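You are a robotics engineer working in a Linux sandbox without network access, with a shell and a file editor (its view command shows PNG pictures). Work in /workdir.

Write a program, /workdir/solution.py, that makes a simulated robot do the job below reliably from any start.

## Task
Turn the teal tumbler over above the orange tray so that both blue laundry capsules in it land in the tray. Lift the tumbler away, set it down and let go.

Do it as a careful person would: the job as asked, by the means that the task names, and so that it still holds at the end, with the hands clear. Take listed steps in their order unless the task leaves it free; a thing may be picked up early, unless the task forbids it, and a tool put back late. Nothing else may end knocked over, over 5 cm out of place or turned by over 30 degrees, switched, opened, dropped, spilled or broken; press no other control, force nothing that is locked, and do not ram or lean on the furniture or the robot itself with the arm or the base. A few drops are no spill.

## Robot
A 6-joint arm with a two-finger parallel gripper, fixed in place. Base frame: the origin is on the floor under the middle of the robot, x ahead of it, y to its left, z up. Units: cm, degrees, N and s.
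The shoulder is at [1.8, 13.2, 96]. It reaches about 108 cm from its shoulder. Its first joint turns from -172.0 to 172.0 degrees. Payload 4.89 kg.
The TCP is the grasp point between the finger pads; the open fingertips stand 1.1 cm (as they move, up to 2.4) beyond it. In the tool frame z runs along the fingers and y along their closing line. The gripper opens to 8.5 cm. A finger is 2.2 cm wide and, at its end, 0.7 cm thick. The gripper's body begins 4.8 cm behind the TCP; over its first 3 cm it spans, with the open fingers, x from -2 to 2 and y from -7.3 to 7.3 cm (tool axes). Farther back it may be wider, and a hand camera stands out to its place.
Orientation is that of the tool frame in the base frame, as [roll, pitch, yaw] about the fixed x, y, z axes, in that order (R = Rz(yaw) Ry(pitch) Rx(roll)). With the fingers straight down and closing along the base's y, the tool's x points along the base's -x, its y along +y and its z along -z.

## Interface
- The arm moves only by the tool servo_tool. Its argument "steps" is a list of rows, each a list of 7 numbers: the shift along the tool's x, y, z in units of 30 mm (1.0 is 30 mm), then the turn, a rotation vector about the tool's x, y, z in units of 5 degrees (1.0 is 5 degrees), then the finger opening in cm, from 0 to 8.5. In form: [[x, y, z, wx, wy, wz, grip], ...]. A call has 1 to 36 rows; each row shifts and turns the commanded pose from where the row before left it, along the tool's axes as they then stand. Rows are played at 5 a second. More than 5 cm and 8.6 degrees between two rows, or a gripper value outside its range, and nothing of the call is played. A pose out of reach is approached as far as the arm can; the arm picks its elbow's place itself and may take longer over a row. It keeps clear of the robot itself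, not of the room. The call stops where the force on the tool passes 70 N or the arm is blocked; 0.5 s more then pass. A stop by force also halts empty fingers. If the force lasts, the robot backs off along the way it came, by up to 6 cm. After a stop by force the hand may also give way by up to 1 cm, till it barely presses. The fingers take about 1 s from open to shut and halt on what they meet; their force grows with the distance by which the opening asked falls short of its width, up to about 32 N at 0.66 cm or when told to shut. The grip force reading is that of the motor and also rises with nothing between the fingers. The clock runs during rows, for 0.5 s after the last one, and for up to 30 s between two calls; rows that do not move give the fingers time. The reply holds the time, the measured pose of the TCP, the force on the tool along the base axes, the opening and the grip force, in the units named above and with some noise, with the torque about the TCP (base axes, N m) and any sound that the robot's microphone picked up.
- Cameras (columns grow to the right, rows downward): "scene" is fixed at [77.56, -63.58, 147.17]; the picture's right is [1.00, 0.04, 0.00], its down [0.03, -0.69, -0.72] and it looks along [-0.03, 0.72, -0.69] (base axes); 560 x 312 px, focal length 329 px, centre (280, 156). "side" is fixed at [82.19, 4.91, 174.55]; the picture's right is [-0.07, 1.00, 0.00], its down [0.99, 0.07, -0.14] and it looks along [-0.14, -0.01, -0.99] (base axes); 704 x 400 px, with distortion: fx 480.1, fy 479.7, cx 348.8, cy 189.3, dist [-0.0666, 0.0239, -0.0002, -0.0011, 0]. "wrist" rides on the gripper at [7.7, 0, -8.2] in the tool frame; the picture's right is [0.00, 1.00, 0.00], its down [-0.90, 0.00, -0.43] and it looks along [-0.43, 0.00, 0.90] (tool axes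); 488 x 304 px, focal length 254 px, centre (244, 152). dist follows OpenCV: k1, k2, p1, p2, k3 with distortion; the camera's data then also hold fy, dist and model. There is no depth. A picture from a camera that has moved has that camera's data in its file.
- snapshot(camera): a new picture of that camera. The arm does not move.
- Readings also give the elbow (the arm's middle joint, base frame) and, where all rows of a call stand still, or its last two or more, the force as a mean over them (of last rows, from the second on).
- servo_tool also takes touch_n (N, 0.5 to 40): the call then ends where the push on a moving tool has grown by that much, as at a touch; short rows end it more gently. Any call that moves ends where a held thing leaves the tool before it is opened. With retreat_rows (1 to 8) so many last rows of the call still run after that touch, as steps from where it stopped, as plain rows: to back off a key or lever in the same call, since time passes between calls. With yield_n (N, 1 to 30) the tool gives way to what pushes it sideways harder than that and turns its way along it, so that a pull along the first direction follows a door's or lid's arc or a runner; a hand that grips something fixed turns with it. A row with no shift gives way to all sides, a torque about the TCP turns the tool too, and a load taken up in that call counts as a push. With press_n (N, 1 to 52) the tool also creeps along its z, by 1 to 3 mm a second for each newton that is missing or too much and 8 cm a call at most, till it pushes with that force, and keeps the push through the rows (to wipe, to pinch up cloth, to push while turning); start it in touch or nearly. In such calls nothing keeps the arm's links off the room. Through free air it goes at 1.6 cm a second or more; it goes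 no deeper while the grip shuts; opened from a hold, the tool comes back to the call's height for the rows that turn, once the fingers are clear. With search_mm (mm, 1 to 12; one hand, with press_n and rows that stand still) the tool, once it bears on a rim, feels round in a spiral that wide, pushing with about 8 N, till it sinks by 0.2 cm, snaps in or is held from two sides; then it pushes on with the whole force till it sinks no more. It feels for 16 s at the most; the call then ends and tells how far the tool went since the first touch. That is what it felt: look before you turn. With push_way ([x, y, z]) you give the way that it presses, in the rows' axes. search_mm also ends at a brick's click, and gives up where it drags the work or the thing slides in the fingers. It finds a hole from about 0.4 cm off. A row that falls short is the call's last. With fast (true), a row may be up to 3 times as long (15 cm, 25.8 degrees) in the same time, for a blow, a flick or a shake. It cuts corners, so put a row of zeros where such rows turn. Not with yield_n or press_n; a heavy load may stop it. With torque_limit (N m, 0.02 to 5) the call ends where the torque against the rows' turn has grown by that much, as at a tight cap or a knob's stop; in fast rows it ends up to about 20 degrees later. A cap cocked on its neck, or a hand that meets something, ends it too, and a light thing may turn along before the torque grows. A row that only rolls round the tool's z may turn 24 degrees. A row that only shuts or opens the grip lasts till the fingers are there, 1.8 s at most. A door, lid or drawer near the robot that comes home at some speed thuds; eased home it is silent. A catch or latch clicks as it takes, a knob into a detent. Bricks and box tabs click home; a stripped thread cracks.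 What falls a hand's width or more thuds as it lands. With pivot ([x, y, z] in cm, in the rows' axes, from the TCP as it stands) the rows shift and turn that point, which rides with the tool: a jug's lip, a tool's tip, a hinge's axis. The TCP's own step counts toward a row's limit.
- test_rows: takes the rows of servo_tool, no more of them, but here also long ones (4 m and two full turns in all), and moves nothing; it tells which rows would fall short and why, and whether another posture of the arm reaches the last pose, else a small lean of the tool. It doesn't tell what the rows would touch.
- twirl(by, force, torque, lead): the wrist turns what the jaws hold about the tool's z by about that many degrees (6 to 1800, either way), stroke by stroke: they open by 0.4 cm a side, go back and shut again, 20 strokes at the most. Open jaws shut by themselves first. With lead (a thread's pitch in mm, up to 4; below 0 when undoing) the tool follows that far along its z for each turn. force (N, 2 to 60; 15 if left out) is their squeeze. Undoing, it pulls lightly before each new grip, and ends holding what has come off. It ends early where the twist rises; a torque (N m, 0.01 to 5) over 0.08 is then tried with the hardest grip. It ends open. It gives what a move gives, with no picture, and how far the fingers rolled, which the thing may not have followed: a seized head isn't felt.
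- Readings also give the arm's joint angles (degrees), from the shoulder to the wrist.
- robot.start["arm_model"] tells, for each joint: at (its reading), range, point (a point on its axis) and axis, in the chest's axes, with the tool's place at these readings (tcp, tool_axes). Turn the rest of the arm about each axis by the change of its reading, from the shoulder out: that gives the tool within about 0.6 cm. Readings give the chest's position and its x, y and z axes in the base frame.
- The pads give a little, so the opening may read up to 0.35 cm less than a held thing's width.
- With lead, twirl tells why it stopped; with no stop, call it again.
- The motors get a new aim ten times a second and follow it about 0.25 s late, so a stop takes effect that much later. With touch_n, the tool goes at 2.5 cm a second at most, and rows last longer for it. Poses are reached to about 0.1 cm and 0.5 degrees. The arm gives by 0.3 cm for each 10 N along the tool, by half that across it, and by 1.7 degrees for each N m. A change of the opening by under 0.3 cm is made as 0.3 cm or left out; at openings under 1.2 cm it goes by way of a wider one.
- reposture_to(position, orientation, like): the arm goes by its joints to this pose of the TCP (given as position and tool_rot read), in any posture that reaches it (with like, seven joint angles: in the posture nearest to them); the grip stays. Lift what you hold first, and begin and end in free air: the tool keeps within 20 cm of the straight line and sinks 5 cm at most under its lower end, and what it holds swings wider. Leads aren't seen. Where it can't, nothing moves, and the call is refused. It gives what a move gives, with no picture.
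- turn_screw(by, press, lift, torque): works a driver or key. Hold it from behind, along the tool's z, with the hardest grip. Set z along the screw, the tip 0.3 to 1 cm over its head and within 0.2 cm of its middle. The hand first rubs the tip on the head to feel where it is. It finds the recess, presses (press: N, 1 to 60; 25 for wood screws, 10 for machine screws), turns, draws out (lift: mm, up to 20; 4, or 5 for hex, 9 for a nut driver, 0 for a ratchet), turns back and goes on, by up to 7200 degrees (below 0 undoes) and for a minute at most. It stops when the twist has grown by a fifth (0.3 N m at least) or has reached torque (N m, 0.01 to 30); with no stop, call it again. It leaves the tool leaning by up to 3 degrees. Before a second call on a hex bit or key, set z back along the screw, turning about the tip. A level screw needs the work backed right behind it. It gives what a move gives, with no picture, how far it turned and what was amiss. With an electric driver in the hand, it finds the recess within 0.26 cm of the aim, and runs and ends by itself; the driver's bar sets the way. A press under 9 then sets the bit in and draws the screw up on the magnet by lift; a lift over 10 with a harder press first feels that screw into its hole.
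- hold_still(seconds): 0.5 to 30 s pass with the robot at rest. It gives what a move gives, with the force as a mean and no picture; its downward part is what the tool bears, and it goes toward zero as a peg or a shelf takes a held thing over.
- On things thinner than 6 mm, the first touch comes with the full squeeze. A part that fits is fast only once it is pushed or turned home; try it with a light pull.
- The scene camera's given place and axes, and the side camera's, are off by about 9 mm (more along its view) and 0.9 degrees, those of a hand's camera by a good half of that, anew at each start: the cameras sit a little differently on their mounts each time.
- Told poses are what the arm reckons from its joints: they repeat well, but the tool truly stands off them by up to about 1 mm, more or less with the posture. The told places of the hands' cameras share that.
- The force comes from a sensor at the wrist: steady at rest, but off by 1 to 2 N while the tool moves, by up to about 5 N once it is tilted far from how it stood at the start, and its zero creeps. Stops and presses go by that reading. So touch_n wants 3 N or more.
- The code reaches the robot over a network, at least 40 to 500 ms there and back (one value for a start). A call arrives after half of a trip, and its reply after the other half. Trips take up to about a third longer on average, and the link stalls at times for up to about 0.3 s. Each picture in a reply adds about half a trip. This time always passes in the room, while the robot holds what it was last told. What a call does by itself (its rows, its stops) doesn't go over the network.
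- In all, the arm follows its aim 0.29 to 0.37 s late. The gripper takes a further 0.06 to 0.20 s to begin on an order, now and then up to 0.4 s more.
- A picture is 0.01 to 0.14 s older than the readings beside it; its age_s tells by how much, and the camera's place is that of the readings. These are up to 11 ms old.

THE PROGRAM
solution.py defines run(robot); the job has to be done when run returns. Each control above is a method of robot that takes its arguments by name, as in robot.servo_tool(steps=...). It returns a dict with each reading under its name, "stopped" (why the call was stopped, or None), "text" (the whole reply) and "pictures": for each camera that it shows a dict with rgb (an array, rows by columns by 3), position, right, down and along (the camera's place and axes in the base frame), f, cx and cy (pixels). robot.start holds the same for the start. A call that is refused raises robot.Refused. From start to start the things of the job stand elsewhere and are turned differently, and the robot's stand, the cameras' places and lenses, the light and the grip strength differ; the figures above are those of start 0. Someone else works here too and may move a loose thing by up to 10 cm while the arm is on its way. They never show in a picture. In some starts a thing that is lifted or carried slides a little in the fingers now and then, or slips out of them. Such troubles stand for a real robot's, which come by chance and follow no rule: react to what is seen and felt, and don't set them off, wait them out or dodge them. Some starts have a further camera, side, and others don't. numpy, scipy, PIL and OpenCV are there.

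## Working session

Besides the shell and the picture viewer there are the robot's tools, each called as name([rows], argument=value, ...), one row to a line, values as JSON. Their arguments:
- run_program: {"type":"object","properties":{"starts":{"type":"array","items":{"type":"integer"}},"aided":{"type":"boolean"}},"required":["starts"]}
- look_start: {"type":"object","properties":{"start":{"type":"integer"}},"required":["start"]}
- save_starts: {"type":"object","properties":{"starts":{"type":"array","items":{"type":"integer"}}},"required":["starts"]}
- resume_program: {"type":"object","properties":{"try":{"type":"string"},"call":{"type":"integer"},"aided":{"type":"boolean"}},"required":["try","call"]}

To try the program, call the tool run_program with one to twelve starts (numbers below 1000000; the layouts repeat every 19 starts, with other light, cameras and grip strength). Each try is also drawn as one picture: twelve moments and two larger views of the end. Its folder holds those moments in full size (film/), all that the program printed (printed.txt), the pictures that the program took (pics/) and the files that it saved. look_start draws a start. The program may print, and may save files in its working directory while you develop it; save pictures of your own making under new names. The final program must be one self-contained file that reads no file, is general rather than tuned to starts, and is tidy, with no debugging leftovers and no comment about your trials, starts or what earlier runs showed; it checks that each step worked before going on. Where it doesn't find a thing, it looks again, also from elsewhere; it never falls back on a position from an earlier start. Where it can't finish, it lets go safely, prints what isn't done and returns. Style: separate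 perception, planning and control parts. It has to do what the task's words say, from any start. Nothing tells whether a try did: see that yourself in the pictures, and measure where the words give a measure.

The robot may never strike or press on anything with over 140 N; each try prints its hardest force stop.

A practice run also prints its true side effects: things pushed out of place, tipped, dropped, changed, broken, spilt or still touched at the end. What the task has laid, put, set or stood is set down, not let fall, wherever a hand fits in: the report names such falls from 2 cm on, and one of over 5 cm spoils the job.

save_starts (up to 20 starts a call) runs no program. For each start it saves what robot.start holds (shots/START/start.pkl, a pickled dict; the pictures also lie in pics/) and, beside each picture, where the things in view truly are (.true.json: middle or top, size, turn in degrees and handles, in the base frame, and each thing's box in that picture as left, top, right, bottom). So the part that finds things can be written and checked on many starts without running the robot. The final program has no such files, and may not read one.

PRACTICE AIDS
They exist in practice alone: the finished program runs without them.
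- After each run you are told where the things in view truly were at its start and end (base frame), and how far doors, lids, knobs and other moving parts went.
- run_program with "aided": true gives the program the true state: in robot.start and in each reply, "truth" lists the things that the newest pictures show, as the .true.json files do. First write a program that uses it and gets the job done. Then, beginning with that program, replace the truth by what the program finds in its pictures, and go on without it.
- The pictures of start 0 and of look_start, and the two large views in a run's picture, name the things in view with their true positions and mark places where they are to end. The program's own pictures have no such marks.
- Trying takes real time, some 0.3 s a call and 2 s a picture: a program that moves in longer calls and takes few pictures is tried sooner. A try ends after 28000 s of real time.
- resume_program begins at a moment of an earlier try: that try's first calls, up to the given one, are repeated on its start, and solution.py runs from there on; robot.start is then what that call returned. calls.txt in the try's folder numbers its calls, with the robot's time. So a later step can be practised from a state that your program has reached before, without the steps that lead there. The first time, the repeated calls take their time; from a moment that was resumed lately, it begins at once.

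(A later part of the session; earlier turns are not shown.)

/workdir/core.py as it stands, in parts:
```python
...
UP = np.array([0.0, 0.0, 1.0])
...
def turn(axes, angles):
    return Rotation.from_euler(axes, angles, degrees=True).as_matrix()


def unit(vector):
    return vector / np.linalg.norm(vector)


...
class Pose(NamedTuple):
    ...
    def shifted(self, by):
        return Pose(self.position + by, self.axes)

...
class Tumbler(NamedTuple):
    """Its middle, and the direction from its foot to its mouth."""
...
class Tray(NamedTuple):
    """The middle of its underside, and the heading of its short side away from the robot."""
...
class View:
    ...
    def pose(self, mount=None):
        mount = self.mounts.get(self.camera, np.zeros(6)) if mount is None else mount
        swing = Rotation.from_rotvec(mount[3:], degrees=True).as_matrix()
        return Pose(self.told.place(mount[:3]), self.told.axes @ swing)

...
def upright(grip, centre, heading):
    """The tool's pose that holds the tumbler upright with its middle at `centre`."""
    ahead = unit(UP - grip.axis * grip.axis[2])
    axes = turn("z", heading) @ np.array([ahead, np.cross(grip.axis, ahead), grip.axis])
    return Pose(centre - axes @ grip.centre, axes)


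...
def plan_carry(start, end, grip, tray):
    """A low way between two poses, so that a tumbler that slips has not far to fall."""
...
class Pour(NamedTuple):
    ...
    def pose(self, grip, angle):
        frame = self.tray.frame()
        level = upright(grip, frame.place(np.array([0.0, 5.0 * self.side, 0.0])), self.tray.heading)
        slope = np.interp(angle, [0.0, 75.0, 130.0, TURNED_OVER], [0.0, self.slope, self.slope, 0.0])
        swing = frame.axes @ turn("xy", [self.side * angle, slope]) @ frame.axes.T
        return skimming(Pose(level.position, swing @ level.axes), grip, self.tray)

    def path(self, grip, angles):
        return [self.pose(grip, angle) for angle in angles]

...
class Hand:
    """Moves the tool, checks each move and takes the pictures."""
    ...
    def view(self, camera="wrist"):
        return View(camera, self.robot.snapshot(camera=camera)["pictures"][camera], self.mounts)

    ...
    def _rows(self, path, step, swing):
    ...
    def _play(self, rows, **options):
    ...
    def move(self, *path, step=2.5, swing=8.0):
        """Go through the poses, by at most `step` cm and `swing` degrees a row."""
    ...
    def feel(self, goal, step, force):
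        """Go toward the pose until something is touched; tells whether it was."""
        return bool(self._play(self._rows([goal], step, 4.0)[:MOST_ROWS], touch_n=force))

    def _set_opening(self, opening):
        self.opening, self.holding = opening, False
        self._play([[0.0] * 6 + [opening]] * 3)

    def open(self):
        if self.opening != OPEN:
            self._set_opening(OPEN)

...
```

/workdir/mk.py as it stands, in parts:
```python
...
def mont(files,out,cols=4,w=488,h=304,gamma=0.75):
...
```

run_program(starts=[19,20,21,23,24,26,28,33,34,35], aided=true)

```text
start 19: the program ran to its end; ended at 72 s after 52 calls; force stops 0; side effects: none; picture: runs/007_start19/film.png
truly, at the start (base frame, cm): teal tumbler middle [89.3, -23.1, 70.1], turned -11.0 degrees; orange tray middle [89.0, 0.2, 68.0], turned -91.0 degrees; laundry capsule middle [89.3, -23.1, 68.5], turned -11.0 degrees
truly, at the end (base frame, cm): teal tumbler middle [89.3, -23.2, 70.1], turned -11.0 degrees; orange tray middle [88.9, 0.2, 68.0], turned -91.0 degrees; laundry capsule middle [82.6, 0.4, 66.5], turned -95.0 degrees; laundry capsule middle [91.9, 2.2, 66.5], turned 129.0 degrees; flush knob middle [96.5, -22.8, 104.4], slid to -0.0 (shut 0.0, open 0.8)
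truly, parts that move: flush knob slides from 0 (shut) to 8 (open) mm: -0 at the start, -0 to -0 on the way, -0 at the end; toilet lid turns from 0 (shut) to 98 (open) degrees: -0 at the start, -0 to -0 on the way, -0 at the end; toilet seat turns from 0 (shut) to 96 (open) degrees: -0 at the start, -0 to -0 on the way, -0 at the end; angle valve knob turns from 0 (shut) to 90 (open) degrees: 0 at the start, 0 to 0 on the way, 0 at the end
FAULT tumbler+8
Done: both capsules lie in the tray and the tumbler stands on the ledge.

start 20: the program ran to its end; ended at 83 s after 54 calls; force stops 0; side effects: none; picture: runs/007_start20/film.png
truly, at the start (base frame, cm): teal tumbler middle [92.9, -31.2, 70.1], turned -72.0 degrees; orange tray middle [89.0, 5.2, 68.0], turned -91.0 degrees; laundry capsule middle [92.9, -31.2, 68.5], turned -72.0 degrees
truly, at the end (base frame, cm): teal tumbler middle [92.8, -31.2, 70.1], turned -73.0 degrees; orange tray middle [88.8, 5.2, 68.0], turned -91.0 degrees; laundry capsule middle [86.2, 6.3, 66.5], turned 154.0 degrees; laundry capsule middle [83.5, 9.8, 66.5], turned -164.0 degrees; flush knob middle [96.5, -17.8, 104.4], slid to -0.0 (shut 0.0, open 0.8)
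truly, parts that move: flush knob slides from 0 (shut) to 8 (open) mm: -0 at the start, -0 to -0 on the way, -0 at the end; toilet lid turns from 0 (shut) to 98 (open) degrees: -0 at the start, -0 to -0 on the way, -0 at the end; toilet seat turns from 0 (shut) to 96 (open) degrees: -0 at the start, -0 to -0 on the way, -0 at the end; angle valve knob turns from 0 (shut) to 90 (open) degrees: 0 at the start, 0 to 0 on the way, 0 at the end
FAULT tumbler-late
Done: both capsules lie in the tray and the tumbler stands on the ledge.

start 21: the program ran to its end; ended at 78 s after 52 calls; force stops 0; side effects: tray was pushed out of place; picture: runs/007_start21/film.png
truly, at the start (base frame, cm): teal tumbler middle [92.9, -30.1, 70.1], turned 121.0 degrees; orange tray middle [93.9, -4.7, 68.0], turned -91.0 degrees; laundry capsule middle [92.9, -30.1, 68.5], turned 121.0 degrees
truly, at the end (base frame, cm): teal tumbler middle [92.8, -30.1, 70.1], turned 120.0 degrees; orange tray middle [94.0, 1.0, 68.0], turned -91.0 degrees; laundry capsule middle [94.2, 2.9, 66.5], turned -26.0 degrees; laundry capsule middle [92.0, 9.8, 66.5], turned -173.0 degrees; flush knob middle [101.5, -27.8, 104.4], slid to -0.0 (shut 0.0, open 0.8)
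truly, parts that move: flush knob slides from 0 (shut) to 8 (open) mm: -0 at the start, -0 to -0 on the way, -0 at the end; toilet lid turns from 0 (shut) to 98 (open) degrees: -0 at the start, -0 to -0 on the way, -0 at the end; toilet seat turns from 0 (shut) to 96 (open) degrees: -0 at the start, -0 to -0 on the way, -0 at the end; angle valve knob turns from 0 (shut) to 90 (open) degrees: 0 at the start, 0 to 0 on the way, 0 at the end
FAULT tray+9
Done: both capsules lie in the tray and the tumbler stands on the ledge.

start 23: the program ran to its end; ended at 111 s after 67 calls; force stops 0; side effects: none; picture: runs/007_start23/film.png
truly, at the start (base frame, cm): teal tumbler middle [84.2, -24.5, 70.1], turned 128.0 degrees; orange tray middle [84.0, 10.2, 68.0], turned -91.0 degrees; laundry capsule middle [84.2, -24.5, 68.5], turned 128.0 degrees
truly, at the end (base frame, cm): teal tumbler middle [84.0, -24.5, 70.1], turned 127.0 degrees; orange tray middle [84.0, 10.2, 68.0], turned -91.0 degrees; laundry capsule middle [84.4, 19.7, 66.5], turned -166.0 degrees; laundry capsule middle [84.9, 7.8, 66.5], turned -153.0 degrees; flush knob middle [91.5, -12.8, 104.4], slid to -0.0 (shut 0.0, open 0.8)
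truly, parts that move: flush knob slides from 0 (shut) to 8 (open) mm: -0 at the start, -0 to -0 on the way, -0 at the end; toilet lid turns from 0 (shut) to 98 (open) degrees: -0 at the start, -0 to -0 on the way, -0 at the end; toilet seat turns from 0 (shut) to 96 (open) degrees: -0 at the start, -0 to -0 on the way, -0 at the end; angle valve knob turns from 0 (shut) to 90 (open) degrees: 0 at the start, 0 to 0 on the way, 0 at the end
FAULT drop-lift
Setback: the tumbler slipped out of the fingers (staged).
Done: both capsules lie in the tray and the tumbler stands on the ledge.

start 24: the program ran to its end; ended at 83 s after 96 calls; force stops 0; side effects: none; picture: runs/007_start24/film.png
truly, at the start (base frame, cm): teal tumbler middle [89.6, -38.2, 70.1], turned 16.0 degrees; orange tray middle [83.9, 10.3, 68.0], turned -91.0 degrees; laundry capsule middle [89.6, -38.2, 68.5], turned 17.0 degrees; flush knob middle [91.5, -12.8, 104.4], slid to -0.0 (shut 0.0, open 0.8)
truly, at the end (base frame, cm): teal tumbler middle [84.1, 5.3, 70.5], turned 25.0 degrees; orange tray middle [83.9, 10.2, 68.0], turned -91.0 degrees; laundry capsule middle [84.1, 5.6, 66.9], turned 25.0 degrees; laundry capsule middle [83.9, 6.0, 68.9], turned 16.0 degrees; flush knob middle [91.5, -12.8, 104.4], slid to -0.0 (shut 0.0, open 0.8)
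truly, parts that move: flush knob slides from 0 (shut) to 8 (open) mm: -0 at the start, -0 to -0 on the way, -0 at the end; washer inlet knob turns from 0 (shut) to 90 (open) degrees: 0 at the start, 0 to 0 on the way, 0 at the end; angle valve knob turns from 0 (shut) to 90 (open) degrees: 0 at the start, 0 to 0 on the way, 0 at the end
FAULT drop-tray
Setback: the tumbler slipped out of the fingers (staged).
Setback: the tumbler was not found standing.
Setback: the tumbler was not found standing.
Setback: the tumbler was not found standing.
Setback: the tumbler was not found standing.
Not done: the tumbler was not emptied above the tray; 0 of 2 capsules were seen in the tray; the tumbler was not stood back on the ledge.

start 26: the program ran to its end; ended at 105 s after 66 calls; force stops 0; side effects: none; picture: runs/007_start26/film.png
truly, at the start (base frame, cm): teal tumbler middle [89.5, -28.4, 70.1], turned 151.0 degrees; orange tray middle [89.0, 5.2, 68.0], turned -91.0 degrees; laundry capsule middle [89.5, -28.4, 68.5], turned 151.0 degrees
truly, at the end (base frame, cm): teal tumbler middle [89.3, -28.5, 70.1], turned 145.0 degrees; orange tray middle [88.9, 5.3, 68.0], turned -91.0 degrees; laundry capsule middle [83.1, 14.3, 66.5], turned -149.0 degrees; laundry capsule middle [85.6, 1.3, 66.5], turned -155.0 degrees; flush knob middle [96.5, -17.8, 104.4], slid to -0.0 (shut 0.0, open 0.8)
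truly, parts that move: flush knob slides from 0 (shut) to 8 (open) mm: -0 at the start, -0 to -0 on the way, -0 at the end; toilet lid turns from 0 (shut) to 98 (open) degrees: -0 at the start, -0 to -0 on the way, -0 at the end; toilet seat turns from 0 (shut) to 96 (open) degrees: -0 at the start, -0 to -0 on the way, -0 at the end; angle valve knob turns from 0 (shut) to 90 (open) degrees: 0 at the start, 0 to 0 on the way, 0 at the end
FAULT drop-return
Setback: the tumbler slipped out of the fingers (staged).
Done: both capsules lie in the tray and the tumbler stands on the ledge.

start 28: the program ran to its end; ended at 110 s after 71 calls; force stops 0; side effects: none; picture: runs/007_start28/film.png
truly, at the start (base frame, cm): teal tumbler middle [94.5, -27.1, 70.1], turned 29.0 degrees; orange tray middle [88.9, -4.8, 68.0], turned -91.0 degrees; laundry capsule middle [94.5, -27.1, 68.5], turned 29.0 degrees; flush knob middle [96.5, -27.8, 104.4], slid to -0.0 (shut 0.0, open 0.8)
truly, at the end (base frame, cm): teal tumbler middle [94.2, -27.0, 70.1], turned 31.0 degrees; orange tray middle [88.9, -4.8, 68.0], turned -91.0 degrees; laundry capsule middle [83.8, -1.4, 66.5], turned 5.0 degrees; laundry capsule middle [89.8, -3.9, 66.5], turned -140.0 degrees; flush knob middle [96.5, -27.8, 104.4], slid to -0.0 (shut 0.0, open 0.8)
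truly, parts that move: flush knob slides from 0 (shut) to 8 (open) mm: -0 at the start, -0 to -0 on the way, -0 at the end; angle valve knob turns from 0 (shut) to 90 (open) degrees: 0 at the start, 0 to 0 on the way, 0 at the end; toilet lid turns from 0 (shut) to 98 (open) degrees: -0 at the start, -0 to -0 on the way, -0 at the end; toilet seat turns from 0 (shut) to 96 (open) degrees: -0 at the start, -0 to -0 on the way, -0 at the end
FAULT low
Done: both capsules lie in the tray and the tumbler stands on the ledge.

start 33: the program ran to its end; ended at 120 s after 79 calls; force stops 0; side effects: none; picture: runs/007_start33/film.png
truly, at the start (base frame, cm): teal tumbler middle [95.8, -31.1, 70.1], turned -89.0 degrees; orange tray middle [93.9, -4.8, 68.0], turned -91.0 degrees; laundry capsule middle [95.8, -31.1, 68.5], turned -89.0 degrees
truly, at the end (base frame, cm): teal tumbler middle [95.8, -31.2, 70.1], turned -88.0 degrees; orange tray middle [93.9, -4.7, 68.0], turned -91.0 degrees; laundry capsule middle [92.4, -6.2, 66.5], turned 84.0 degrees; laundry capsule middle [89.4, 3.9, 66.5], turned 125.0 degrees; flush knob middle [101.5, -27.8, 104.4], slid to -0.0 (shut 0.0, open 0.8)
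truly, parts that move: flush knob slides from 0 (shut) to 8 (open) mm: -0 at the start, -0 to -0 on the way, -0 at the end; toilet lid turns from 0 (shut) to 98 (open) degrees: -0 at the start, -0 to -0 on the way, -0 at the end; toilet seat turns from 0 (shut) to 96 (open) degrees: -0 at the start, -0 to -0 on the way, -0 at the end; angle valve knob turns from 0 (shut) to 90 (open) degrees: 0 at the start, 0 to 0 on the way, 0 at the end; hand spray lever turns from 0 (shut) to 8 (open) degrees: -0 at the start, -0 to -0 on the way, -0 at the end
FAULT stop-pour
Setback: a move ended early (staged).
Done: both capsules lie in the tray and the tumbler stands on the ledge.

start 34: the program ran to its end; ended at 80 s after 62 calls; force stops 0; side effects: none; picture: runs/007_start34/film.png
truly, at the start (base frame, cm): teal tumbler middle [99.1, -24.4, 70.1], turned 8.0 degrees; orange tray middle [98.6, 5.5, 68.0], turned 87.0 degrees; laundry capsule middle [99.1, -24.4, 68.5], turned 8.0 degrees
truly, at the end (base frame, cm): teal tumbler middle [99.2, -24.4, 70.1], turned 8.0 degrees; orange tray middle [98.6, 5.5, 68.0], turned 87.0 degrees; laundry capsule middle [100.2, 10.7, 66.5], turned -63.0 degrees; laundry capsule middle [105.1, 11.5, 66.5], turned -65.0 degrees; flush knob middle [106.5, -12.8, 104.4], slid to -0.0 (shut 0.0, open 0.8)
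truly, parts that move: flush knob slides from 0 (shut) to 8 (open) mm: -0 at the start, -0 to -0 on the way, -0 at the end; toilet lid turns from 0 (shut) to 98 (open) degrees: -0 at the start, -0 to -0 on the way, -0 at the end; toilet seat turns from 0 (shut) to 96 (open) degrees: -0 at the start, -0 to -0 on the way, -0 at the end; angle valve knob turns from 0 (shut) to 90 (open) degrees: 0 at the start, 0 to 0 on the way, 0 at the end
FAULT tumbler-last
Done: both capsules lie in the tray and the tumbler stands on the ledge.

start 35: the program ran to its end; ended at 111 s after 106 calls; force stops 0; side effects: tumbler tipped; picture: runs/007_start35/film.png
truly, at the start (base frame, cm): teal tumbler middle [92.1, -53.2, 70.1], turned -69.0 degrees; orange tray middle [88.9, -4.7, 68.0], turned -91.0 degrees; laundry capsule middle [92.1, -53.2, 68.5], turned -69.0 degrees
truly, at the end (base frame, cm): teal tumbler middle [87.3, -35.3, 68.4], turned 108.0 degrees; orange tray middle [89.0, -4.7, 68.0], turned -91.0 degrees; laundry capsule middle [89.4, -6.7, 66.5], turned 2.0 degrees; laundry capsule middle [94.2, -1.6, 66.5], turned -55.0 degrees; flush knob middle [96.5, -27.8, 104.4], slid to -0.0 (shut 0.0, open 0.8)
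truly, parts that move: flush knob slides from 0 (shut) to 8 (open) mm: -0 at the start, -0 to -0 on the way, -0 at the end; washer inlet knob turns from 0 (shut) to 90 (open) degrees: 0 at the start, 0 to 0 on the way, 0 at the end; toilet lid turns from 0 (shut) to 98 (open) degrees: -0 at the start, -0 to -0 on the way, -0 at the end; toilet seat turns from 0 (shut) to 96 (open) degrees: -0 at the start, -0 to -0 on the way, -0 at the end; angle valve knob turns from 0 (shut) to 90 (open) degrees: 0 at the start, 0 to 0 on the way, 0 at the end; tap lever turns from 0 (shut) to 90 (open) degrees: 0 at the start, 0 to 0 on the way, 0 at the end
FAULT tumbler-early
Setback: the tumbler slipped out of the fingers.
Setback: the tumbler was not found standing.
Setback: the tumbler was not found standing.
Setback: the tumbler was not found standing.
Setback: the tumbler was not found standing.
Not done: 0 of 2 capsules were seen in the tray; the tumbler was not stood back on the ledge.
```

```bash
cd /workdir && cat runs/007_start35/trace.txt | cut -c1-330 | grep -v plan_stand | sed -n 30,62p; grep -n "" runs/007_start35/calls.txt | sed -n 36,46p | cut -c1-200
```

```text
19 snaps attempt/pick_up/reach_round wrist[('bler', [92.1, -53.2, 70.1], 0), ('tray', [88.9, -4.7, 68.0], 0)]
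      find_tumbler -> T([ 92.54 -53.27  69.97],[0. 0. 1.]) (0.01s)
20 servo attempt/pick_up/reach_round t=22.1 [86.99, -51.21, 73.05] F=[2.2, -2.7, 0.7] gap=8.53 0.0 el=50.5 q6=-4.9  [('bler', [92.1, -53.2, 70.1], 0), ('tray', [88.9, -4.7, 68.0], 0)]
21 servo attempt/pick_up/reach_round t=25.2 [92.59, -53.23, 71.97] F=[1.5, -2.7, 1.0] gap=8.53 0.0 el=24.7 q6=-4.5  [('bler', [92.1, -53.2, 70.1], 0), ('tray', [88.9, -4.7, 68.0], 0)]
22 snaps attempt/pick_up/reach_round wrist[('bler', [92.1, -53.2, 70.1], 0), ('tray', [88.9, -4.7, 68.0], 0)]
      find_in_hand -> T([-2.14  0.1   0.44],[ 0.979  0.001 -0.202]) (0.02s)
23 servo attempt/pick_up t=27.1 [92.57, -53.28, 71.98] F=[1.4, -1.9, 1.3] gap=6.98 21.9 el=24.3 q6=-4.6  [('bler', [92.2, -53.1, 70.1], 0), ('tray', [88.9, -4.7, 68.0], 0)]
24 servo attempt/empty/carry_over_tray/carry_to t=28.1 [92.56, -53.28, 74.13] F=[2.5, -2.1, 0.0] gap=6.98 21.5 el=25.6 q6=-4.9  [('bler', [92.2, -53.2, 72.3], 0), ('tray', [88.9, -4.7, 68.0], 0)]
25 snaps attempt/empty/carry_over_tray/carry_to/look_in_hand wrist[('bler', [92.2, -53.2, 72.3], 0), ('tray', [88.9, -4.7, 68.0], 0)]
      find_in_hand -> T([-2.09 -0.08  0.46],[ 0.98   0.002 -0.198]) (0.02s)
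26 servo attempt/empty/carry_over_tray/carry_to t=33.8 [89.51, -9.8, 77.09] F=[2.4, -3.2, 0.1] gap=6.88 21.6 el=82.9 q6=-4.8  [('bler', [89.1, -9.8, 75.8], 1), ('tray', [88.9, -4.7, 68.0], 0)]
27 snaps attempt/empty/carry_over_tray/carry_to/look_in_hand wrist[('bler', [89.1, -9.8, 75.7], 1), ('tray', [88.9, -4.7, 68.0], 0)]
      find_in_hand -> T([-1.61 -0.06  0.45],[ 0.982  0.008 -0.19 ]) (0.02s)
28 snaps attempt/empty/carry_over_tray wrist[('bler', [89.1, -9.8, 75.7], 1), ('tray', [88.9, -4.7, 68.0], 0)]
29 snaps attempt/empty/carry_over_tray scene[('bler', [89.1, -9.8, 75.7], 1), ('tray', [88.9, -4.7, 68.0], 0)]
30 snaps attempt/empty/carry_over_tray side[('bler', [89.1, -9.8, 75.7], 1), ('tray', [88.9, -4.7, 68.0], 0)]
      follow_tray -> Tray([89.22 -4.82 65.07],0.9) (0.07s)
31 servo attempt/empty/turn_over t=38.6 [89.34, -9.75, 76.32] F=[1.8, -1.9, -0.4] gap=6.8 21.6 el=69.8 q6=-93.9  [('bler', [89.1, -10.7, 76.4], 85), ('tray', [88.9, -4.7, 68.0], 0)]
32 servo attempt/empty/turn_over t=42.9 [89.41, -9.79, 78.05] F=[2.7, -2.7, -0.1] gap=6.8 22.1 el=77.1 q6=-137.9  [('bler', [89.5, -10.6, 78.7], 123), ('tray', [89.0, -4.7, 68.0], 0)]
33 servo attempt/empty/turn_over t=45.2 [89.38, -9.69, 85.68] F=[3.1, -3.5, 0.3] gap=6.8 21.6 el=91.6 q6=-166.9  [('bler', [89.1, -9.9, 86.6], 170), ('tray', [89.0, -4.7, 68.0], 0)]
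34 servo attempt/empty/turn_over t=50.5 [89.34, -9.69, 77.2] F=[2.7, -3.0, -0.4] gap=6.8 22.0 el=83.4 q6=-4.8  [('bler', [89.1, -9.7, 76.2], 1), ('tray', [89.0, -4.7, 68.0], 0)]
35 snaps attempt/empty/turn_over/look_in_hand wrist[('bler', [89.1, -9.7, 76.2], 1), ('tray', [89.0, -4.7, 68.0], 0)]
      find_in_hand -> T([-1.22 -0.08  0.49],[ 0.975  0.022 -0.222]) (0.03s)
36 snaps attempt/empty/turn_over wrist[('bler', [89.1, -9.7, 76.2], 1), ('tray', [89.0, -4.7, 68.0], 0)]
37 snaps attempt/empty/turn_over scene[('bler', [89.1, -9.7, 76.2], 1), ('tray', [89.0, -4.7, 68.0], 0)]
38 snaps attempt/empty/turn_over side[('bler', [89.1, -9.7, 76.2], 1), ('tray', [89.0, -4.7, 68.0], 0)]
      follow_tray -> Tray([89.29 -4.81 65.07],0.7) (0.08s)
39 servo attempt/put_back/carry_to t=55.9 [91.89, -47.07, 72.97] F=[2.1, -2.1, 0.3] gap=5.04 0.0 el=42.3 q6=-5.6 stopped in row 21: the held thing left the tool; the commanded pose is now the measured one [('bler', [94.3, -47.9, 78.8], 34), ('tray', [89.0, -4.7, 68.0], 0)]
40 servo let_go t=57.8 [91.85, -47.05, 80.93] F=[1.6, -2.2, -0.4] gap=5.04 0.3 el=44.0 q6=-5.6  [('bler', [94.3, -47.9, 86.8], 34), ('tray', [89.0, -4.7, 68.0], 0)]
41 servo let_go t=59.6 [91.94, -47.05, 80.94] F=[1.6, -2.9, 0.5] gap=8.53 0.1 el=43.7 q6=-5.5  [('bler', [89.2, -40.7, 68.5], 86), ('tray', [89.0, -4.7, 68.0], 0)]
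42 servo let_go t=62.8 [83.68, -43.88, 92.03] F=[1.9, -2.4, 0.5] gap=8.53 0.0 el=67.6 q6=-6.3  [('bler', [87.3, -35.3, 68.4], 86), ('tray', [89.0, -4.7, 68.0], 0)]
43 servo attempt/survey t=66.0 [62.38, -6.37, 102.08] F=[1.8, -2.9, 0.6] gap=8.53 0.0 el=111.4 q6=-16.4  [('bler', [87.3, -35.3, 68.4], 86), ('tray', [89.0, -4.7, 68.0], 0)]
44 snaps attempt/survey wrist[('bler', [87.3, -35.3, 68.4], 86), ('tray', [89.0, -4.7, 68.0], 0)]
36:36 50.7 s snapshot
37:37 50.9 s snapshot
38:38 51.0 s snapshot
39:39 55.9 s servo_tool
40:40 57.8 s servo_tool
41:41 59.6 s servo_tool
42:42 62.8 s servo_tool
43:43 66.0 s servo_tool
44:44 66.1 s snapshot
45:45 66.2 s snapshot
46:46 66.3 s snapshot
```

View /workdir/runs/007_start35/film.png

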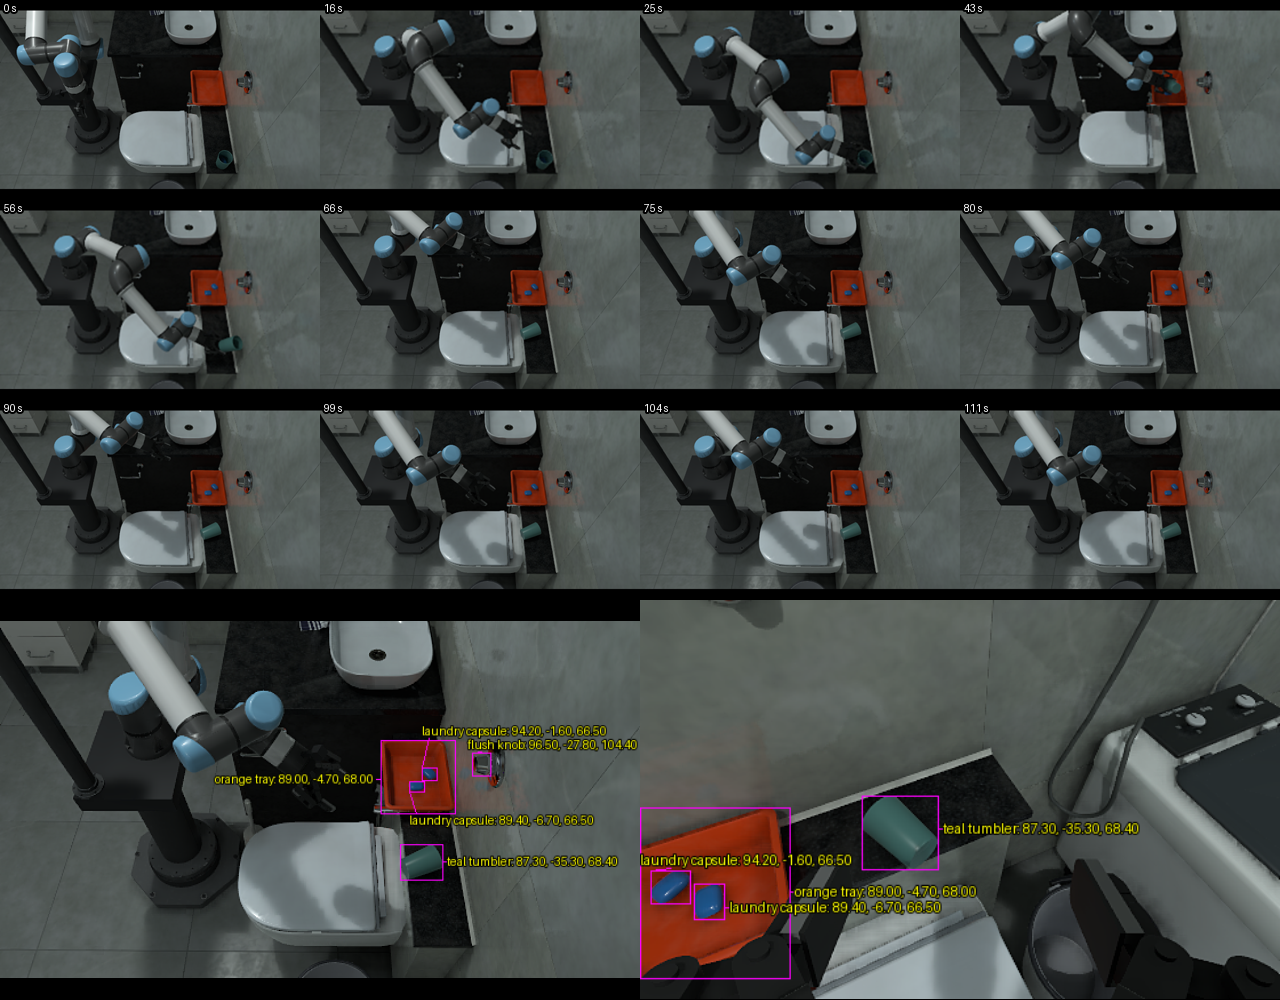

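```bash
cd /workdir && cat > solution.py <<'EOF'
def run(robot):
    def g(o,n=3):
        r=robot.servo_tool(steps=[[0,0,0,0,0,0,o]]*n)
        t=[x for x in r['truth'] if 'tumbler' in x['name']]
        print(o,'->',r['finger_gap'],r['gripper_force'],r['time'],t and (t[0]['centre'],t[0]['yaw']))
    print(robot.start['finger_gap'],robot.start['gripper_force'])
    for o in (6.3,6.6,5.0,6.7,5.0,6.8,5.0,6.9,5.0,7.0,5.0,7.1,5.0,7.2,6.9,6.6,6.5,8.5,6.8,8.5,7.0): g(o)
EOF
```

```text
(no output)
```

resume_program(try="runs/007_start35", call=23, aided=true)

```text
start 35: the program ran to its end; ended at 64 s after 21 calls; force stops 0; side effects: none; picture: runs/008_start35/film.png
truly, at the start (base frame, cm): teal tumbler middle [92.1, -53.2, 70.1], turned -69.0 degrees; orange tray middle [88.9, -4.7, 68.0], turned -91.0 degrees; laundry capsule middle [92.1, -53.2, 68.5], turned -69.0 degrees
truly, at the end (base frame, cm): teal tumbler middle [92.3, -53.2, 70.1], turned -69.0 degrees; orange tray middle [88.9, -4.7, 68.0], turned -91.0 degrees; laundry capsule middle [92.3, -53.2, 68.5], turned -69.0 degrees; inlet hose middle [93.7, -81.5, 60.9]; washer inlet knob middle [93.2, -83.5, 100.0], turned to 0.0 degrees (shut 0.0, open 90.0); flush knob middle [96.5, -27.8, 104.4], slid to -0.0 (shut 0.0, open 0.8)
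truly, parts that move: flush knob slides from 0 (shut) to 8 (open) mm: -0 at the start, -0 to -0 on the way, -0 at the end; washer inlet knob turns from 0 (shut) to 90 (open) degrees: 0 at the start, 0 to 0 on the way, 0 at the end; toilet lid turns from 0 (shut) to 98 (open) degrees: -0 at the start, -0 to -0 on the way, -0 at the end; toilet seat turns from 0 (shut) to 96 (open) degrees: -0 at the start, -0 to -0 on the way, -0 at the end
6.98 21.8
6.3 -> 6.98 21.8 28.3 ([92.2, -53.1, 70.1], -68.0)
6.6 -> 6.98 21.3 29.6 ([92.2, -53.1, 70.1], -68.0)
5.0 -> 6.98 21.7 30.9 ([92.2, -53.1, 70.1], -68.0)
6.7 -> 6.98 22.1 32.2 ([92.2, -53.1, 70.1], -68.0)
5.0 -> 6.98 22.0 33.5 ([92.2, -53.1, 70.1], -68.0)
6.8 -> 6.98 2.0 35.5 ([92.2, -53.2, 70.1], -68.0)
5.0 -> 6.98 19.9 37.0 ([92.2, -53.2, 70.1], -68.0)
6.9 -> 6.98 0.7 38.9 ([92.2, -53.2, 70.1], -68.0)
5.0 -> 6.98 19.4 40.6 ([92.2, -53.2, 70.1], -68.0)
7.0 -> 7.09 0.0 42.5 ([92.2, -53.2, 70.1], -68.0)
5.0 -> 6.98 21.6 44.2 ([92.2, -53.2, 70.1], -68.0)
7.1 -> 7.16 0.0 46.1 ([92.2, -53.2, 70.1], -68.0)
5.0 -> 6.98 21.8 47.8 ([92.3, -53.2, 70.1], -68.0)
7.2 -> 7.27 0.0 49.1 ([92.3, -53.2, 70.1], -68.0)
6.9 -> 6.98 0.2 50.4 ([92.3, -53.2, 70.1], -68.0)
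6.6 -> 6.98 19.2 51.9 ([92.3, -53.2, 70.1], -68.0)
6.5 -> 6.98 19.5 53.2 ([92.3, -53.2, 70.1], -68.0)
8.5 -> 8.53 0.0 54.9 ([92.3, -53.2, 70.1], -68.0)
6.8 -> 6.95 2.4 61.0 ([92.3, -53.2, 70.1], -69.0)
8.5 -> 8.53 0.1 62.7 ([92.3, -53.2, 70.1], -69.0)
7.0 -> 7.06 0.1 64.4 ([92.3, -53.2, 70.1], -69.0)
```

```bash
cd /workdir && cat > t_carry.py <<'EOF'

def run(robot):
    import pickle
    hand=Hand(robot); hand.holding=False
    tray=Tray(np.array([89.29,-4.81,65.07]),0.7); grip=Tumbler(np.array([-1.22,-0.08,0.49]),unit(np.array([0.975,0.022,-0.222])))
    start=Pose(np.array([89.34,-9.69,77.2]),turn('xyz',ROT))
    hand.reading=dict(position=start.position,tool_rot=ROT)
    goal=upright(grip,np.array([92.54,-53.27,69.97]),-15.0)
    hand.opening=OPENING
    def show(r):
        t=[x for x in r['truth'] if 'tumbler' in x['name']]
        print(r['time'],r['position'],r['finger_gap'],r['gripper_force'],r['stopped'],t and (t[0]['centre'],t[0]['yaw'],t[0]['tilt']))
    hand._play(hand._rows(plan_carry(start,goal,grip,tray),2.5,8.0)); show(hand.reading)
    hand._play([[0]*6+[OPENING]]*3); show(hand.reading)
    hand.view()
EOF
python3 - <<'EOF'
import pickle,sys
sys.path.insert(0,'/workdir')
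log=pickle.load(open('/workdir/runs/007_start35/log.pkl','rb'))
rot=log[34][1]['tool_rot']; print(rot, log[39][1]['tool_rot'], log[39][1]['text'])
open('/workdir/solution.py','w').write(open('/workdir/core.py').read()+f'\nROT={list(rot)}\nOPENING=5.0\n'+open('/workdir/t_carry.py').read())
EOF
```

```text
[178.0, -79.2, 2.2] [176.5, -76.9, -17.6] time: 55.9
position: [91.89, -47.07, 72.97]
tool_rot: [176.5, -76.9, -17.6]
contact_force: [2.1, -2.1, 0.3]
wrist_torque: [0.13, 0.2, 0.26]
finger_gap: 5.04
gripper_force: 0.0
joint angles: [-41.4, 75.7, 0.0, 42.3, 14.1, -70.4, -5.6]
elbow: [37.29, -26.7, 106.51]
joints allow a turn about the tool's z of: [180.0, -170.0]
chest position: [0.0, 0.01, 95.98]
chest axes: [[1.0, 0.0, 0.0], [0.0, 1.0, 0.0], [0.0, 0.0, 1.0]]
stopped in row 21: the held thing left the tool; the commanded pose is now the measured one
```

resume_program(try="runs/007_start35", call=38, aided=true)

```text
start 35: the program ran to its end; ended at 58 s after 3 calls; force stops 0; side effects: tumbler is still touched; picture: runs/009_start35/film.png
truly, at the start (base frame, cm): teal tumbler middle [92.1, -53.2, 70.1], turned -69.0 degrees; orange tray middle [88.9, -4.7, 68.0], turned -91.0 degrees; laundry capsule middle [92.1, -53.2, 68.5], turned -69.0 degrees
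truly, at the end (base frame, cm): teal tumbler middle [91.9, -53.1, 71.3], turned -66.0 degrees; orange tray middle [88.9, -4.7, 68.0], turned -91.0 degrees; laundry capsule middle [94.6, -9.4, 66.5], turned -115.0 degrees; laundry capsule middle [83.2, -2.7, 66.5], turned 69.0 degrees; inlet hose middle [93.7, -81.5, 60.9]; washer inlet knob middle [93.2, -83.5, 100.0], turned to 0.0 degrees (shut 0.0, open 90.0); flush knob middle [96.5, -27.8, 104.4], slid to -0.0 (shut 0.0, open 0.8)
truly, parts that move: washer inlet knob turns from 0 (shut) to 90 (open) degrees: 0 at the start, 0 to 0 on the way, 0 at the end; flush knob slides from 0 (shut) to 8 (open) mm: -0 at the start, -0 to -0 on the way, -0 at the end; angle valve knob turns from 0 (shut) to 90 (open) degrees: 0 at the start, 0 to 0 on the way, 0 at the end
56.8 [92.31, -53.2, 72.92] 6.91 21.8 None ([91.9, -53.1, 71.3], -66.0, 2)
58.1 [92.31, -53.2, 72.94] 6.91 22.3 None ([91.9, -53.1, 71.3], -66.0, 2)
```

```bash
cd /workdir && cat > t_carry.py <<'EOF'

def run(robot):
    hand=Hand(robot); hand.holding=False
    tray=Tray(np.array([89.29,-4.81,65.07]),0.7)
    hand.opening=5.0
    hand._play([[0]*6+[5.0]]*2)
    def truth():
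        hand.robot.snapshot(camera='wrist') if False else None
        t=[x for x in hand.reading['truth'] if 'tumbler' in x['name']][0]
        return t
    def grip():
        t=truth(); p=hand.pose
        return Tumbler((np.array(t['centre'])-p.position)@p.axes, unit(np.array([0.977,0.0,-0.21])))
    out=[]
    for i in range(N):
        g=grip()
        if g.centre[0]>1.5 or abs(g.centre[2])>1.5:
            print('big slide'); break
        goal=upright(g,np.array([92.2,-53.2,70.0]),-15.0) if i%2==0 else upright(g,np.array([89.2,-9.8,70.0]),0.0)
        hand.opening=5.0 if SHORT is None else hand.gap-SHORT
        st=hand._play(hand._rows(plan_carry(hand.pose,goal,g,tray),2.5,8.0))
        t=truth()
        print(i,hand.gap,hand.reading['gripper_force'],grip().centre.round(1),t['yaw'],t['tilt'],st or '')
        if st: break
    hand.view()
EOF
(cat core.py; echo "N=16; SHORT=0.35"; cat t_carry.py) > solution.py
```

```text
(no output)
```

resume_program(try="runs/007_start35", call=38, aided=true)

```text
start 35: the program ran to its end; ended at 114 s after 13 calls; force stops 0; side effects: tumbler is still touched; picture: runs/010_start35/film.png
truly, at the start (base frame, cm): teal tumbler middle [92.1, -53.2, 70.1], turned -69.0 degrees; orange tray middle [88.9, -4.7, 68.0], turned -91.0 degrees; laundry capsule middle [92.1, -53.2, 68.5], turned -69.0 degrees
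truly, at the end (base frame, cm): teal tumbler middle [92.3, -53.2, 73.0], turned -66.0 degrees; orange tray middle [88.9, -4.7, 68.0], turned -91.0 degrees; laundry capsule middle [94.6, -9.4, 66.5], turned -115.0 degrees; laundry capsule middle [83.2, -2.7, 66.5], turned 69.0 degrees; inlet hose middle [93.7, -81.5, 60.9]; washer inlet knob middle [93.2, -83.5, 100.0], turned to 0.0 degrees (shut 0.0, open 90.0); flush knob middle [96.5, -27.8, 104.4], slid to -0.0 (shut 0.0, open 0.8)
truly, parts that move: flush knob slides from 0 (shut) to 8 (open) mm: -0 at the start, -0 to -0 on the way, -0 at the end; angle valve knob turns from 0 (shut) to 90 (open) degrees: 0 at the start, 0 to 0 on the way, 0 at the end; washer inlet knob turns from 0 (shut) to 90 (open) degrees: 0 at the start, 0 to 0 on the way, 0 at the end
0 6.98 21.1 [-2.5  0.   0. ] -67.0 1 
1 6.95 21.6 [-2.2  0.  -0. ] -52.0 1 
2 6.95 22.0 [-2.2  0.  -0. ] -66.0 1 
3 6.95 22.3 [-2.2  0.  -0. ] -52.0 1 
4 6.88 21.4 [-1.6 -0.  -0.1] -66.0 1 
5 6.88 21.5 [-1.6 -0.  -0.1] -52.0 1 
6 6.8 21.6 [-1.   0.1 -0.2] -66.0 1 
7 6.62 22.0 [ 0.3  0.  -0.4] -51.0 1 
8 6.62 22.3 [ 0.3  0.  -0.3] -66.0 1 
9 6.55 22.4 [ 1.   0.  -0.5] -52.0 1 
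10 6.44 21.7 [ 1.8  0.  -0.7] -66.0 1 
big slide
```

```bash
cd /workdir && cat > t_carry.py <<'EOF'

def run(robot):
    hand=Hand(robot); hand.holding=False
    tray=Tray(np.array([89.29,-4.81,65.07]),0.7)
    hand.opening=5.0
    hand._play([[0]*6+[5.0]]*2)
    def truth():
        return [x for x in hand.reading['truth'] if 'tumbler' in x['name']][0]
    axis=unit(np.array([0.977,0.0,-0.21]))
    def grip():
        t=truth(); p=hand.pose
        return Tumbler((np.array(t['centre'])-p.position)@p.axes, axis)
    out=[]
    for i in range(N):
        g=grip()
        if i%2 and (g.centre[0]>-0.6 or abs(g.centre[2]+0.21*g.centre[0])>0.8):
            hand.feel(hand.pose.shifted(-7*UP),0.3,4.0)
            hand._set_opening(8.5)
            c=np.array(truth()['centre'])
            hand.move(upright(Tumbler(-2*axis,axis),c,-15.0),step=1.0)
            hand._set_opening(5.0); g=grip(); out.append('|')
        goal=upright(g,np.array([91.0,-53.2,70.0]),-15.0) if i%2==0 else upright(g,np.array([89.2,-9.8,70.0]),0.0)
        hand.opening=5.0 if SHORT is None else hand.gap-SHORT
        st=hand._play(hand._rows(plan_carry(hand.pose,goal,g,tray),2.5,8.0))
        t=truth(); d=grip().centre-g.centre
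        out.append((f"{d[0]:.1f}" if abs(d[0])>0.15 else '.')+(f"(F{hand.reading['gripper_force']} gap{hand.gap} cmd{hand.opening:.2f} dz{d[2]:.1f} tilt{t['tilt']})" if hand.reading['gripper_force']<15 or abs(d[0])>1.5 else ''))
        if st: out.append(st+str(t)); break
    print(' '.join(out))
    hand.view()
EOF
(cat core.py; echo "N=120; SHORT=0.35"; cat t_carry.py) > solution.py
```

```text
(no output)
```

resume_program(try="runs/007_start35", call=38, aided=true)

```text
start 35: the program ran to its end; ended at 900 s after 222 calls; force stops 0; side effects: tumbler is still touched; picture: runs/011_start35/film.png
truly, at the start (base frame, cm): teal tumbler middle [92.1, -53.2, 70.1], turned -69.0 degrees; orange tray middle [88.9, -4.7, 68.0], turned -91.0 degrees; laundry capsule middle [92.1, -53.2, 68.5], turned -69.0 degrees
truly, at the end (base frame, cm): teal tumbler middle [89.2, -9.8, 75.8], turned -51.0 degrees; orange tray middle [88.9, -4.7, 68.0], turned -91.0 degrees; laundry capsule middle [94.6, -9.4, 66.5], turned -115.0 degrees; laundry capsule middle [83.2, -2.7, 66.5], turned 69.0 degrees; angle valve knob middle [78.9, -1.8, 45.9], turned to 0.0 degrees (shut 0.0, open 90.0); flush knob middle [96.5, -27.8, 104.4], slid to -0.0 (shut 0.0, open 0.8); chrome hand spray middle [80.1, 3.8, 45.1], turned -90.0 degrees
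truly, parts that move: flush knob slides from 0 (shut) to 8 (open) mm: -0 at the start, -0 to -0 on the way, -0 at the end; angle valve knob turns from 0 (shut) to 90 (open) degrees: 0 at the start, 0 to 0 on the way, 0 at the end; washer inlet knob turns from 0 (shut) to 90 (open) degrees: 0 at the start, 0 to 0 on the way, 0 at the end
. 0.8 . 1.3 . | . 0.4 0.5 . . 1.0 | 0.6 . . . 0.5 1.0 | 0.4 . 0.5 0.4 . . 1.0 0.7 | 0.4 . 0.4 . 1.3 0.4 | . 0.5 1.2 0.7 | . 1.0 . 0.6 | 0.3 0.7 0.4 0.7 | . . . 0.5 . 1.0 | 1.1 0.5 | 0.5 1.1 | 0.4 1.2 | 0.5 0.7 . 0.6 | 1.2 1.0 | 0.9 1.2 | -0.3 . . 1.1 0.5 0.6 | 0.6 0.7 0.8 . | -0.3 . 0.6 0.5 . 0.3 0.6 0.2 | -0.2 . . 1.3 1.0 . | 0.6 . 0.9 0.9 | . . . . 0.7 0.5 . . . 0.6 | 1.1 0.3 | 0.5 0.7 0.7 . | 1.0 . . 0.3 0.6 0.3 | . 0.8 . 0.7 | 0.5 0.2 0.3
```

```bash
cd /workdir && (cat core.py; echo "N=120; SHORT=None"; cat t_carry.py) > solution.py
```

```text
(no output)
```

resume_program(try="runs/007_start35", call=38, aided=true)

```text
start 35: the program ran to its end; ended at 435 s after 101 calls; force stops 0; side effects: tumbler tipped; tumbler is still touched; picture: runs/012_start35/film.png
truly, at the start (base frame, cm): teal tumbler middle [92.1, -53.2, 70.1], turned -69.0 degrees; orange tray middle [88.9, -4.7, 68.0], turned -91.0 degrees; laundry capsule middle [92.1, -53.2, 68.5], turned -69.0 degrees
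truly, at the end (base frame, cm): teal tumbler middle [93.9, -53.4, 78.4], turned -113.0 degrees; orange tray middle [88.9, -4.7, 68.0], turned -91.0 degrees; laundry capsule middle [94.6, -9.4, 66.5], turned -115.0 degrees; laundry capsule middle [83.2, -2.7, 66.5], turned 69.0 degrees; inlet hose middle [93.7, -81.5, 60.9]; washer inlet knob middle [93.2, -83.5, 100.0], turned to 0.0 degrees (shut 0.0, open 90.0); flush knob middle [96.5, -27.8, 104.4], slid to -0.0 (shut 0.0, open 0.8)
truly, parts that move: flush knob slides from 0 (shut) to 8 (open) mm: -0 at the start, -0 to -0 on the way, -0 at the end; angle valve knob turns from 0 (shut) to 90 (open) degrees: 0 at the start, 0 to 0 on the way, 0 at the end; washer inlet knob turns from 0 (shut) to 90 (open) degrees: 0 at the start, 0 to 0 on the way, 0 at the end
0.5 0.5 1.0 | 0.4 0.5 . 0.5 | . . . . 0.4 0.6 0.9 . | 1.0 0.6 | . 1.0 0.5 . | 0.5 0.3 0.6 0.7 | . 0.6 . 0.4 . 0.4 | 0.4 . 1.2 . | . 1.3 1.2 . | 0.3 . 0.4 1.5(F21.9 gap6.7 cmd5.00 dz-0.3 tilt1) | 0.5 0.6 0.3 . | . 0.5 . . . . 0.5 6.9(F0.7 gap5.04 cmd5.00 dz1.2 tilt45) stopped in row 24: the held thing left the tool; the commanded pose is now the measured one{'name': 'teal tumbler', 'centre': [93.9, -53.4, 78.4], 'size': [7.4, 7.2, 10.0], 'yaw': -113.0, 'tilt': 45, 'foot_top_z': [71.3, 85.5]}
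```

```bash
cd /workdir && sed -e 's/\[89.29,-4.81,65.07\]/[93.9,10.2,65.07]/; s/\[91.0,-53.2,70.0\]/[96.0,-38.0,70.0]/; s/\[89.2,-9.8,70.0\]/[94.0,5.2,70.0]/; s/-15.0/-10.0/g' t_carry.py > t_carry36.py && (cat core.py; echo "N=200; SHORT=0.35"; cat t_carry36.py) > solution.py
```

```text
(no output)
```

resume_program(try="runs/006_start36", call=36, aided=true)

```text
start 36: the program ran to its end; ended at 62 s after 3 calls; force stops 0; side effects: tumbler is still touched; picture: runs/013_start36/film.png
truly, at the start (base frame, cm): teal tumbler middle [97.7, -38.0, 70.1], turned 170.0 degrees; orange tray middle [93.9, 10.3, 68.0], turned -91.0 degrees; laundry capsule middle [97.7, -38.0, 68.5], turned 170.0 degrees
truly, at the end (base frame, cm): teal tumbler middle [95.8, -37.5, 70.1], turned 169.0 degrees; orange tray middle [93.9, 10.2, 68.0], turned -91.0 degrees; laundry capsule middle [89.0, 4.8, 66.5], turned 101.0 degrees; laundry capsule middle [96.0, 15.6, 66.5], turned 80.0 degrees; inlet hose middle [98.7, -66.5, 60.9]; flush knob middle [101.5, -12.8, 104.4], slid to -0.0 (shut 0.0, open 0.8)
truly, parts that move: flush knob slides from 0 (shut) to 8 (open) mm: -0 at the start, -0 to -0 on the way, -0 at the end; toilet lid turns from 0 (shut) to 98 (open) degrees: -0 at the start, -0 to -0 on the way, -0 at the end; toilet seat turns from 0 (shut) to 96 (open) degrees: -0 at the start, -0 to -0 on the way, -0 at the end; hand spray lever turns from 0 (shut) to 8 (open) degrees: -0 at the start, -0 to -0 on the way, -0 at the end; angle valve knob turns from 0 (shut) to 90 (open) degrees: 0 at the start, 0 to 0 on the way, 0 at the end
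-1.7(F18.1 gap6.95 cmd6.40 dz0.2 tilt0) stopped in row 24: the held thing left the tool; the commanded pose is now the measured one{'name': 'teal tumbler', 'centre': [95.9, -37.5, 70.1], 'size': [7.4, 7.2, 10.0], 'yaw': 169.0, 'tilt': 0, 'foot_top_z': [65.1, 75.2]}
```

```bash
cd /workdir && grep -v plan_stand runs/007_start24/trace.txt | cut -c1-170 | sed -n 44,66p; ls runs/007_start24/pics | grep png | sed -n 14,40p | tr '\n' ' '; python3 - <<'EOF'
import glob,mk
f=sorted(glob.glob('/workdir/runs/007_start24/pics/*.png'))
print(len(f))
import re
g=[x for x in f if 33<=int(re.search(r'/(\d+)_',x).group(1))<=52]
mk.mont(g[:9],'/workdir/z.png',3)
EOF
```

```text
29 servo attempt/empty t=32.5 [84.2, 5.44, 76.93] F=[3.2, -0.6, -0.4] gap=8.51 0.0 el=95.2 q6=-1.0  [('bler', [84.1, 5.3, 70.5], 0), ('tray', [83.9, 10.2, 68.0], 0)]
30 servo let_go t=34.5 [84.25, 5.4, 84.96] F=[2.5, -0.6, -0.1] gap=8.51 0.1 el=95.2 q6=-1.0  [('bler', [84.1, 5.3, 70.5], 0), ('tray', [83.9, 10.2, 68.0], 0)]
31 servo let_go t=35.8 [84.25, 5.39, 84.97] F=[2.5, -0.4, -0.2] gap=8.51 0.1 el=95.2 q6=-1.0  [('bler', [84.1, 5.3, 70.5], 0), ('tray', [83.9, 10.2, 68.0], 0)]
32 servo let_go t=38.9 [75.4, 5.46, 95.68] F=[2.7, -0.3, -0.8] gap=8.51 0.0 el=108.0 q6=-1.3  [('bler', [84.1, 5.3, 70.5], 0), ('tray', [83.9, 10.2, 68.0], 0)]
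33 servo attempt/survey t=40.7 [57.24, 8.76, 101.96] F=[3.0, 0.2, 0.2] gap=8.51 0.1 el=118.1 q6=-4.3  [('bler', [84.1, 5.3, 70.5], 0), ('tray', [83.9, 10.2, 68.0], 0)]
34 snaps attempt/survey wrist[('bler', [84.1, 5.3, 70.5], 0), ('tray', [83.9, 10.2, 68.0], 0)]
35 snaps attempt/survey scene[('bler', [84.1, 5.3, 70.5], 0), ('tray', [83.9, 10.2, 68.0], 0)]
36 snaps attempt/survey side[('bler', [84.1, 5.3, 70.5], 0), ('tray', [83.9, 10.2, 68.0], 0)]
      find_tray -> Tray([84.15 10.36 64.86],-0.4) (0.06s)
      follow_tray -> Tray([84.15 10.36 64.93],-0.4) (0.04s)
      find_tumbler -> None (0.01s)
      find_tumbler -> None (0.02s)
37 servo attempt/survey t=42.8 [57.26, -6.31, 101.98] F=[1.9, -0.5, -0.4] gap=8.51 0.0 el=118.9 q6=-6.2  [('bler', [84.1, 5.3, 70.5], 0), ('tray', [83.9, 10.2, 68.0], 0)]
38 snaps attempt/survey wrist[('bler', [84.1, 5.3, 70.5], 0), ('tray', [83.9, 10.2, 68.0], 0)]
39 snaps attempt/survey scene[('bler', [84.1, 5.3, 70.5], 0), ('tray', [83.9, 10.2, 68.0], 0)]
40 snaps attempt/survey side[('bler', [84.1, 5.3, 70.5], 0), ('tray', [83.9, 10.2, 68.0], 0)]
      find_tumbler -> None (0.01s)
      find_tumbler -> None (0.02s)
41 servo attempt/survey t=45.5 [57.26, 23.75, 101.93] F=[2.6, -0.5, -0.6] gap=8.51 0.0 el=111.8 q6=-2.6  [('bler', [84.1, 5.3, 70.5], 0), ('tray', [83.9, 10.2, 68.0], 0)]
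42 snaps attempt/survey wrist[('bler', [84.1, 5.3, 70.5], 0), ('tray', [83.9, 10.2, 68.0], 0)]
43 snaps attempt/survey scene[('bler', [84.1, 5.3, 70.5], 0), ('tray', [83.9, 10.2, 68.0], 0)]
44 snaps attempt/survey side[('bler', [84.1, 5.3, 70.5], 0), ('tray', [83.9, 10.2, 68.0], 0)]
      find_tumbler -> None (0.01s)
023_wrist.png 026_wrist.png 029_wrist.png 030_wrist.png 031_scene.png 032_side.png 039_wrist.png 040_scene.png 041_side.png 043_wrist.png 044_scene.png 045_side.png 047_wrist.png 048_scene.png 049_side.png 051_wrist.png 052_scene.png 053_side.png 055_wrist.png 056_scene.png 057_side.png 059_wrist.png 060_scene.png 061_side.png 063_wrist.png 064_scene.png 065_side.png 67Traceback (most recent call last):
  File "<stdin>", line 6, in <module>
  File "/workdir/mk.py", line 10, in mont
    cv2.imwrite(out,np.vstack([np.hstack(ims[i:i+cols]) for i in range(0,len(ims),cols)]))
                    ~~~~~~~~~^^^^^^^^^^^^^^^^^^^^^^^^^^^^^^^^^^^^^^^^^^^^^^^^^^^^^^^^^^^^
    return _nx.concatenate(arrs, 0, dtype=dtype, casting=casting)
           ~~~~~~~~~~~~~~~^^^^^^^^^^^^^^^^^^^^^^^^^^^^^^^^^^^^^^^
ValueError: need at least one array to concatenate
```

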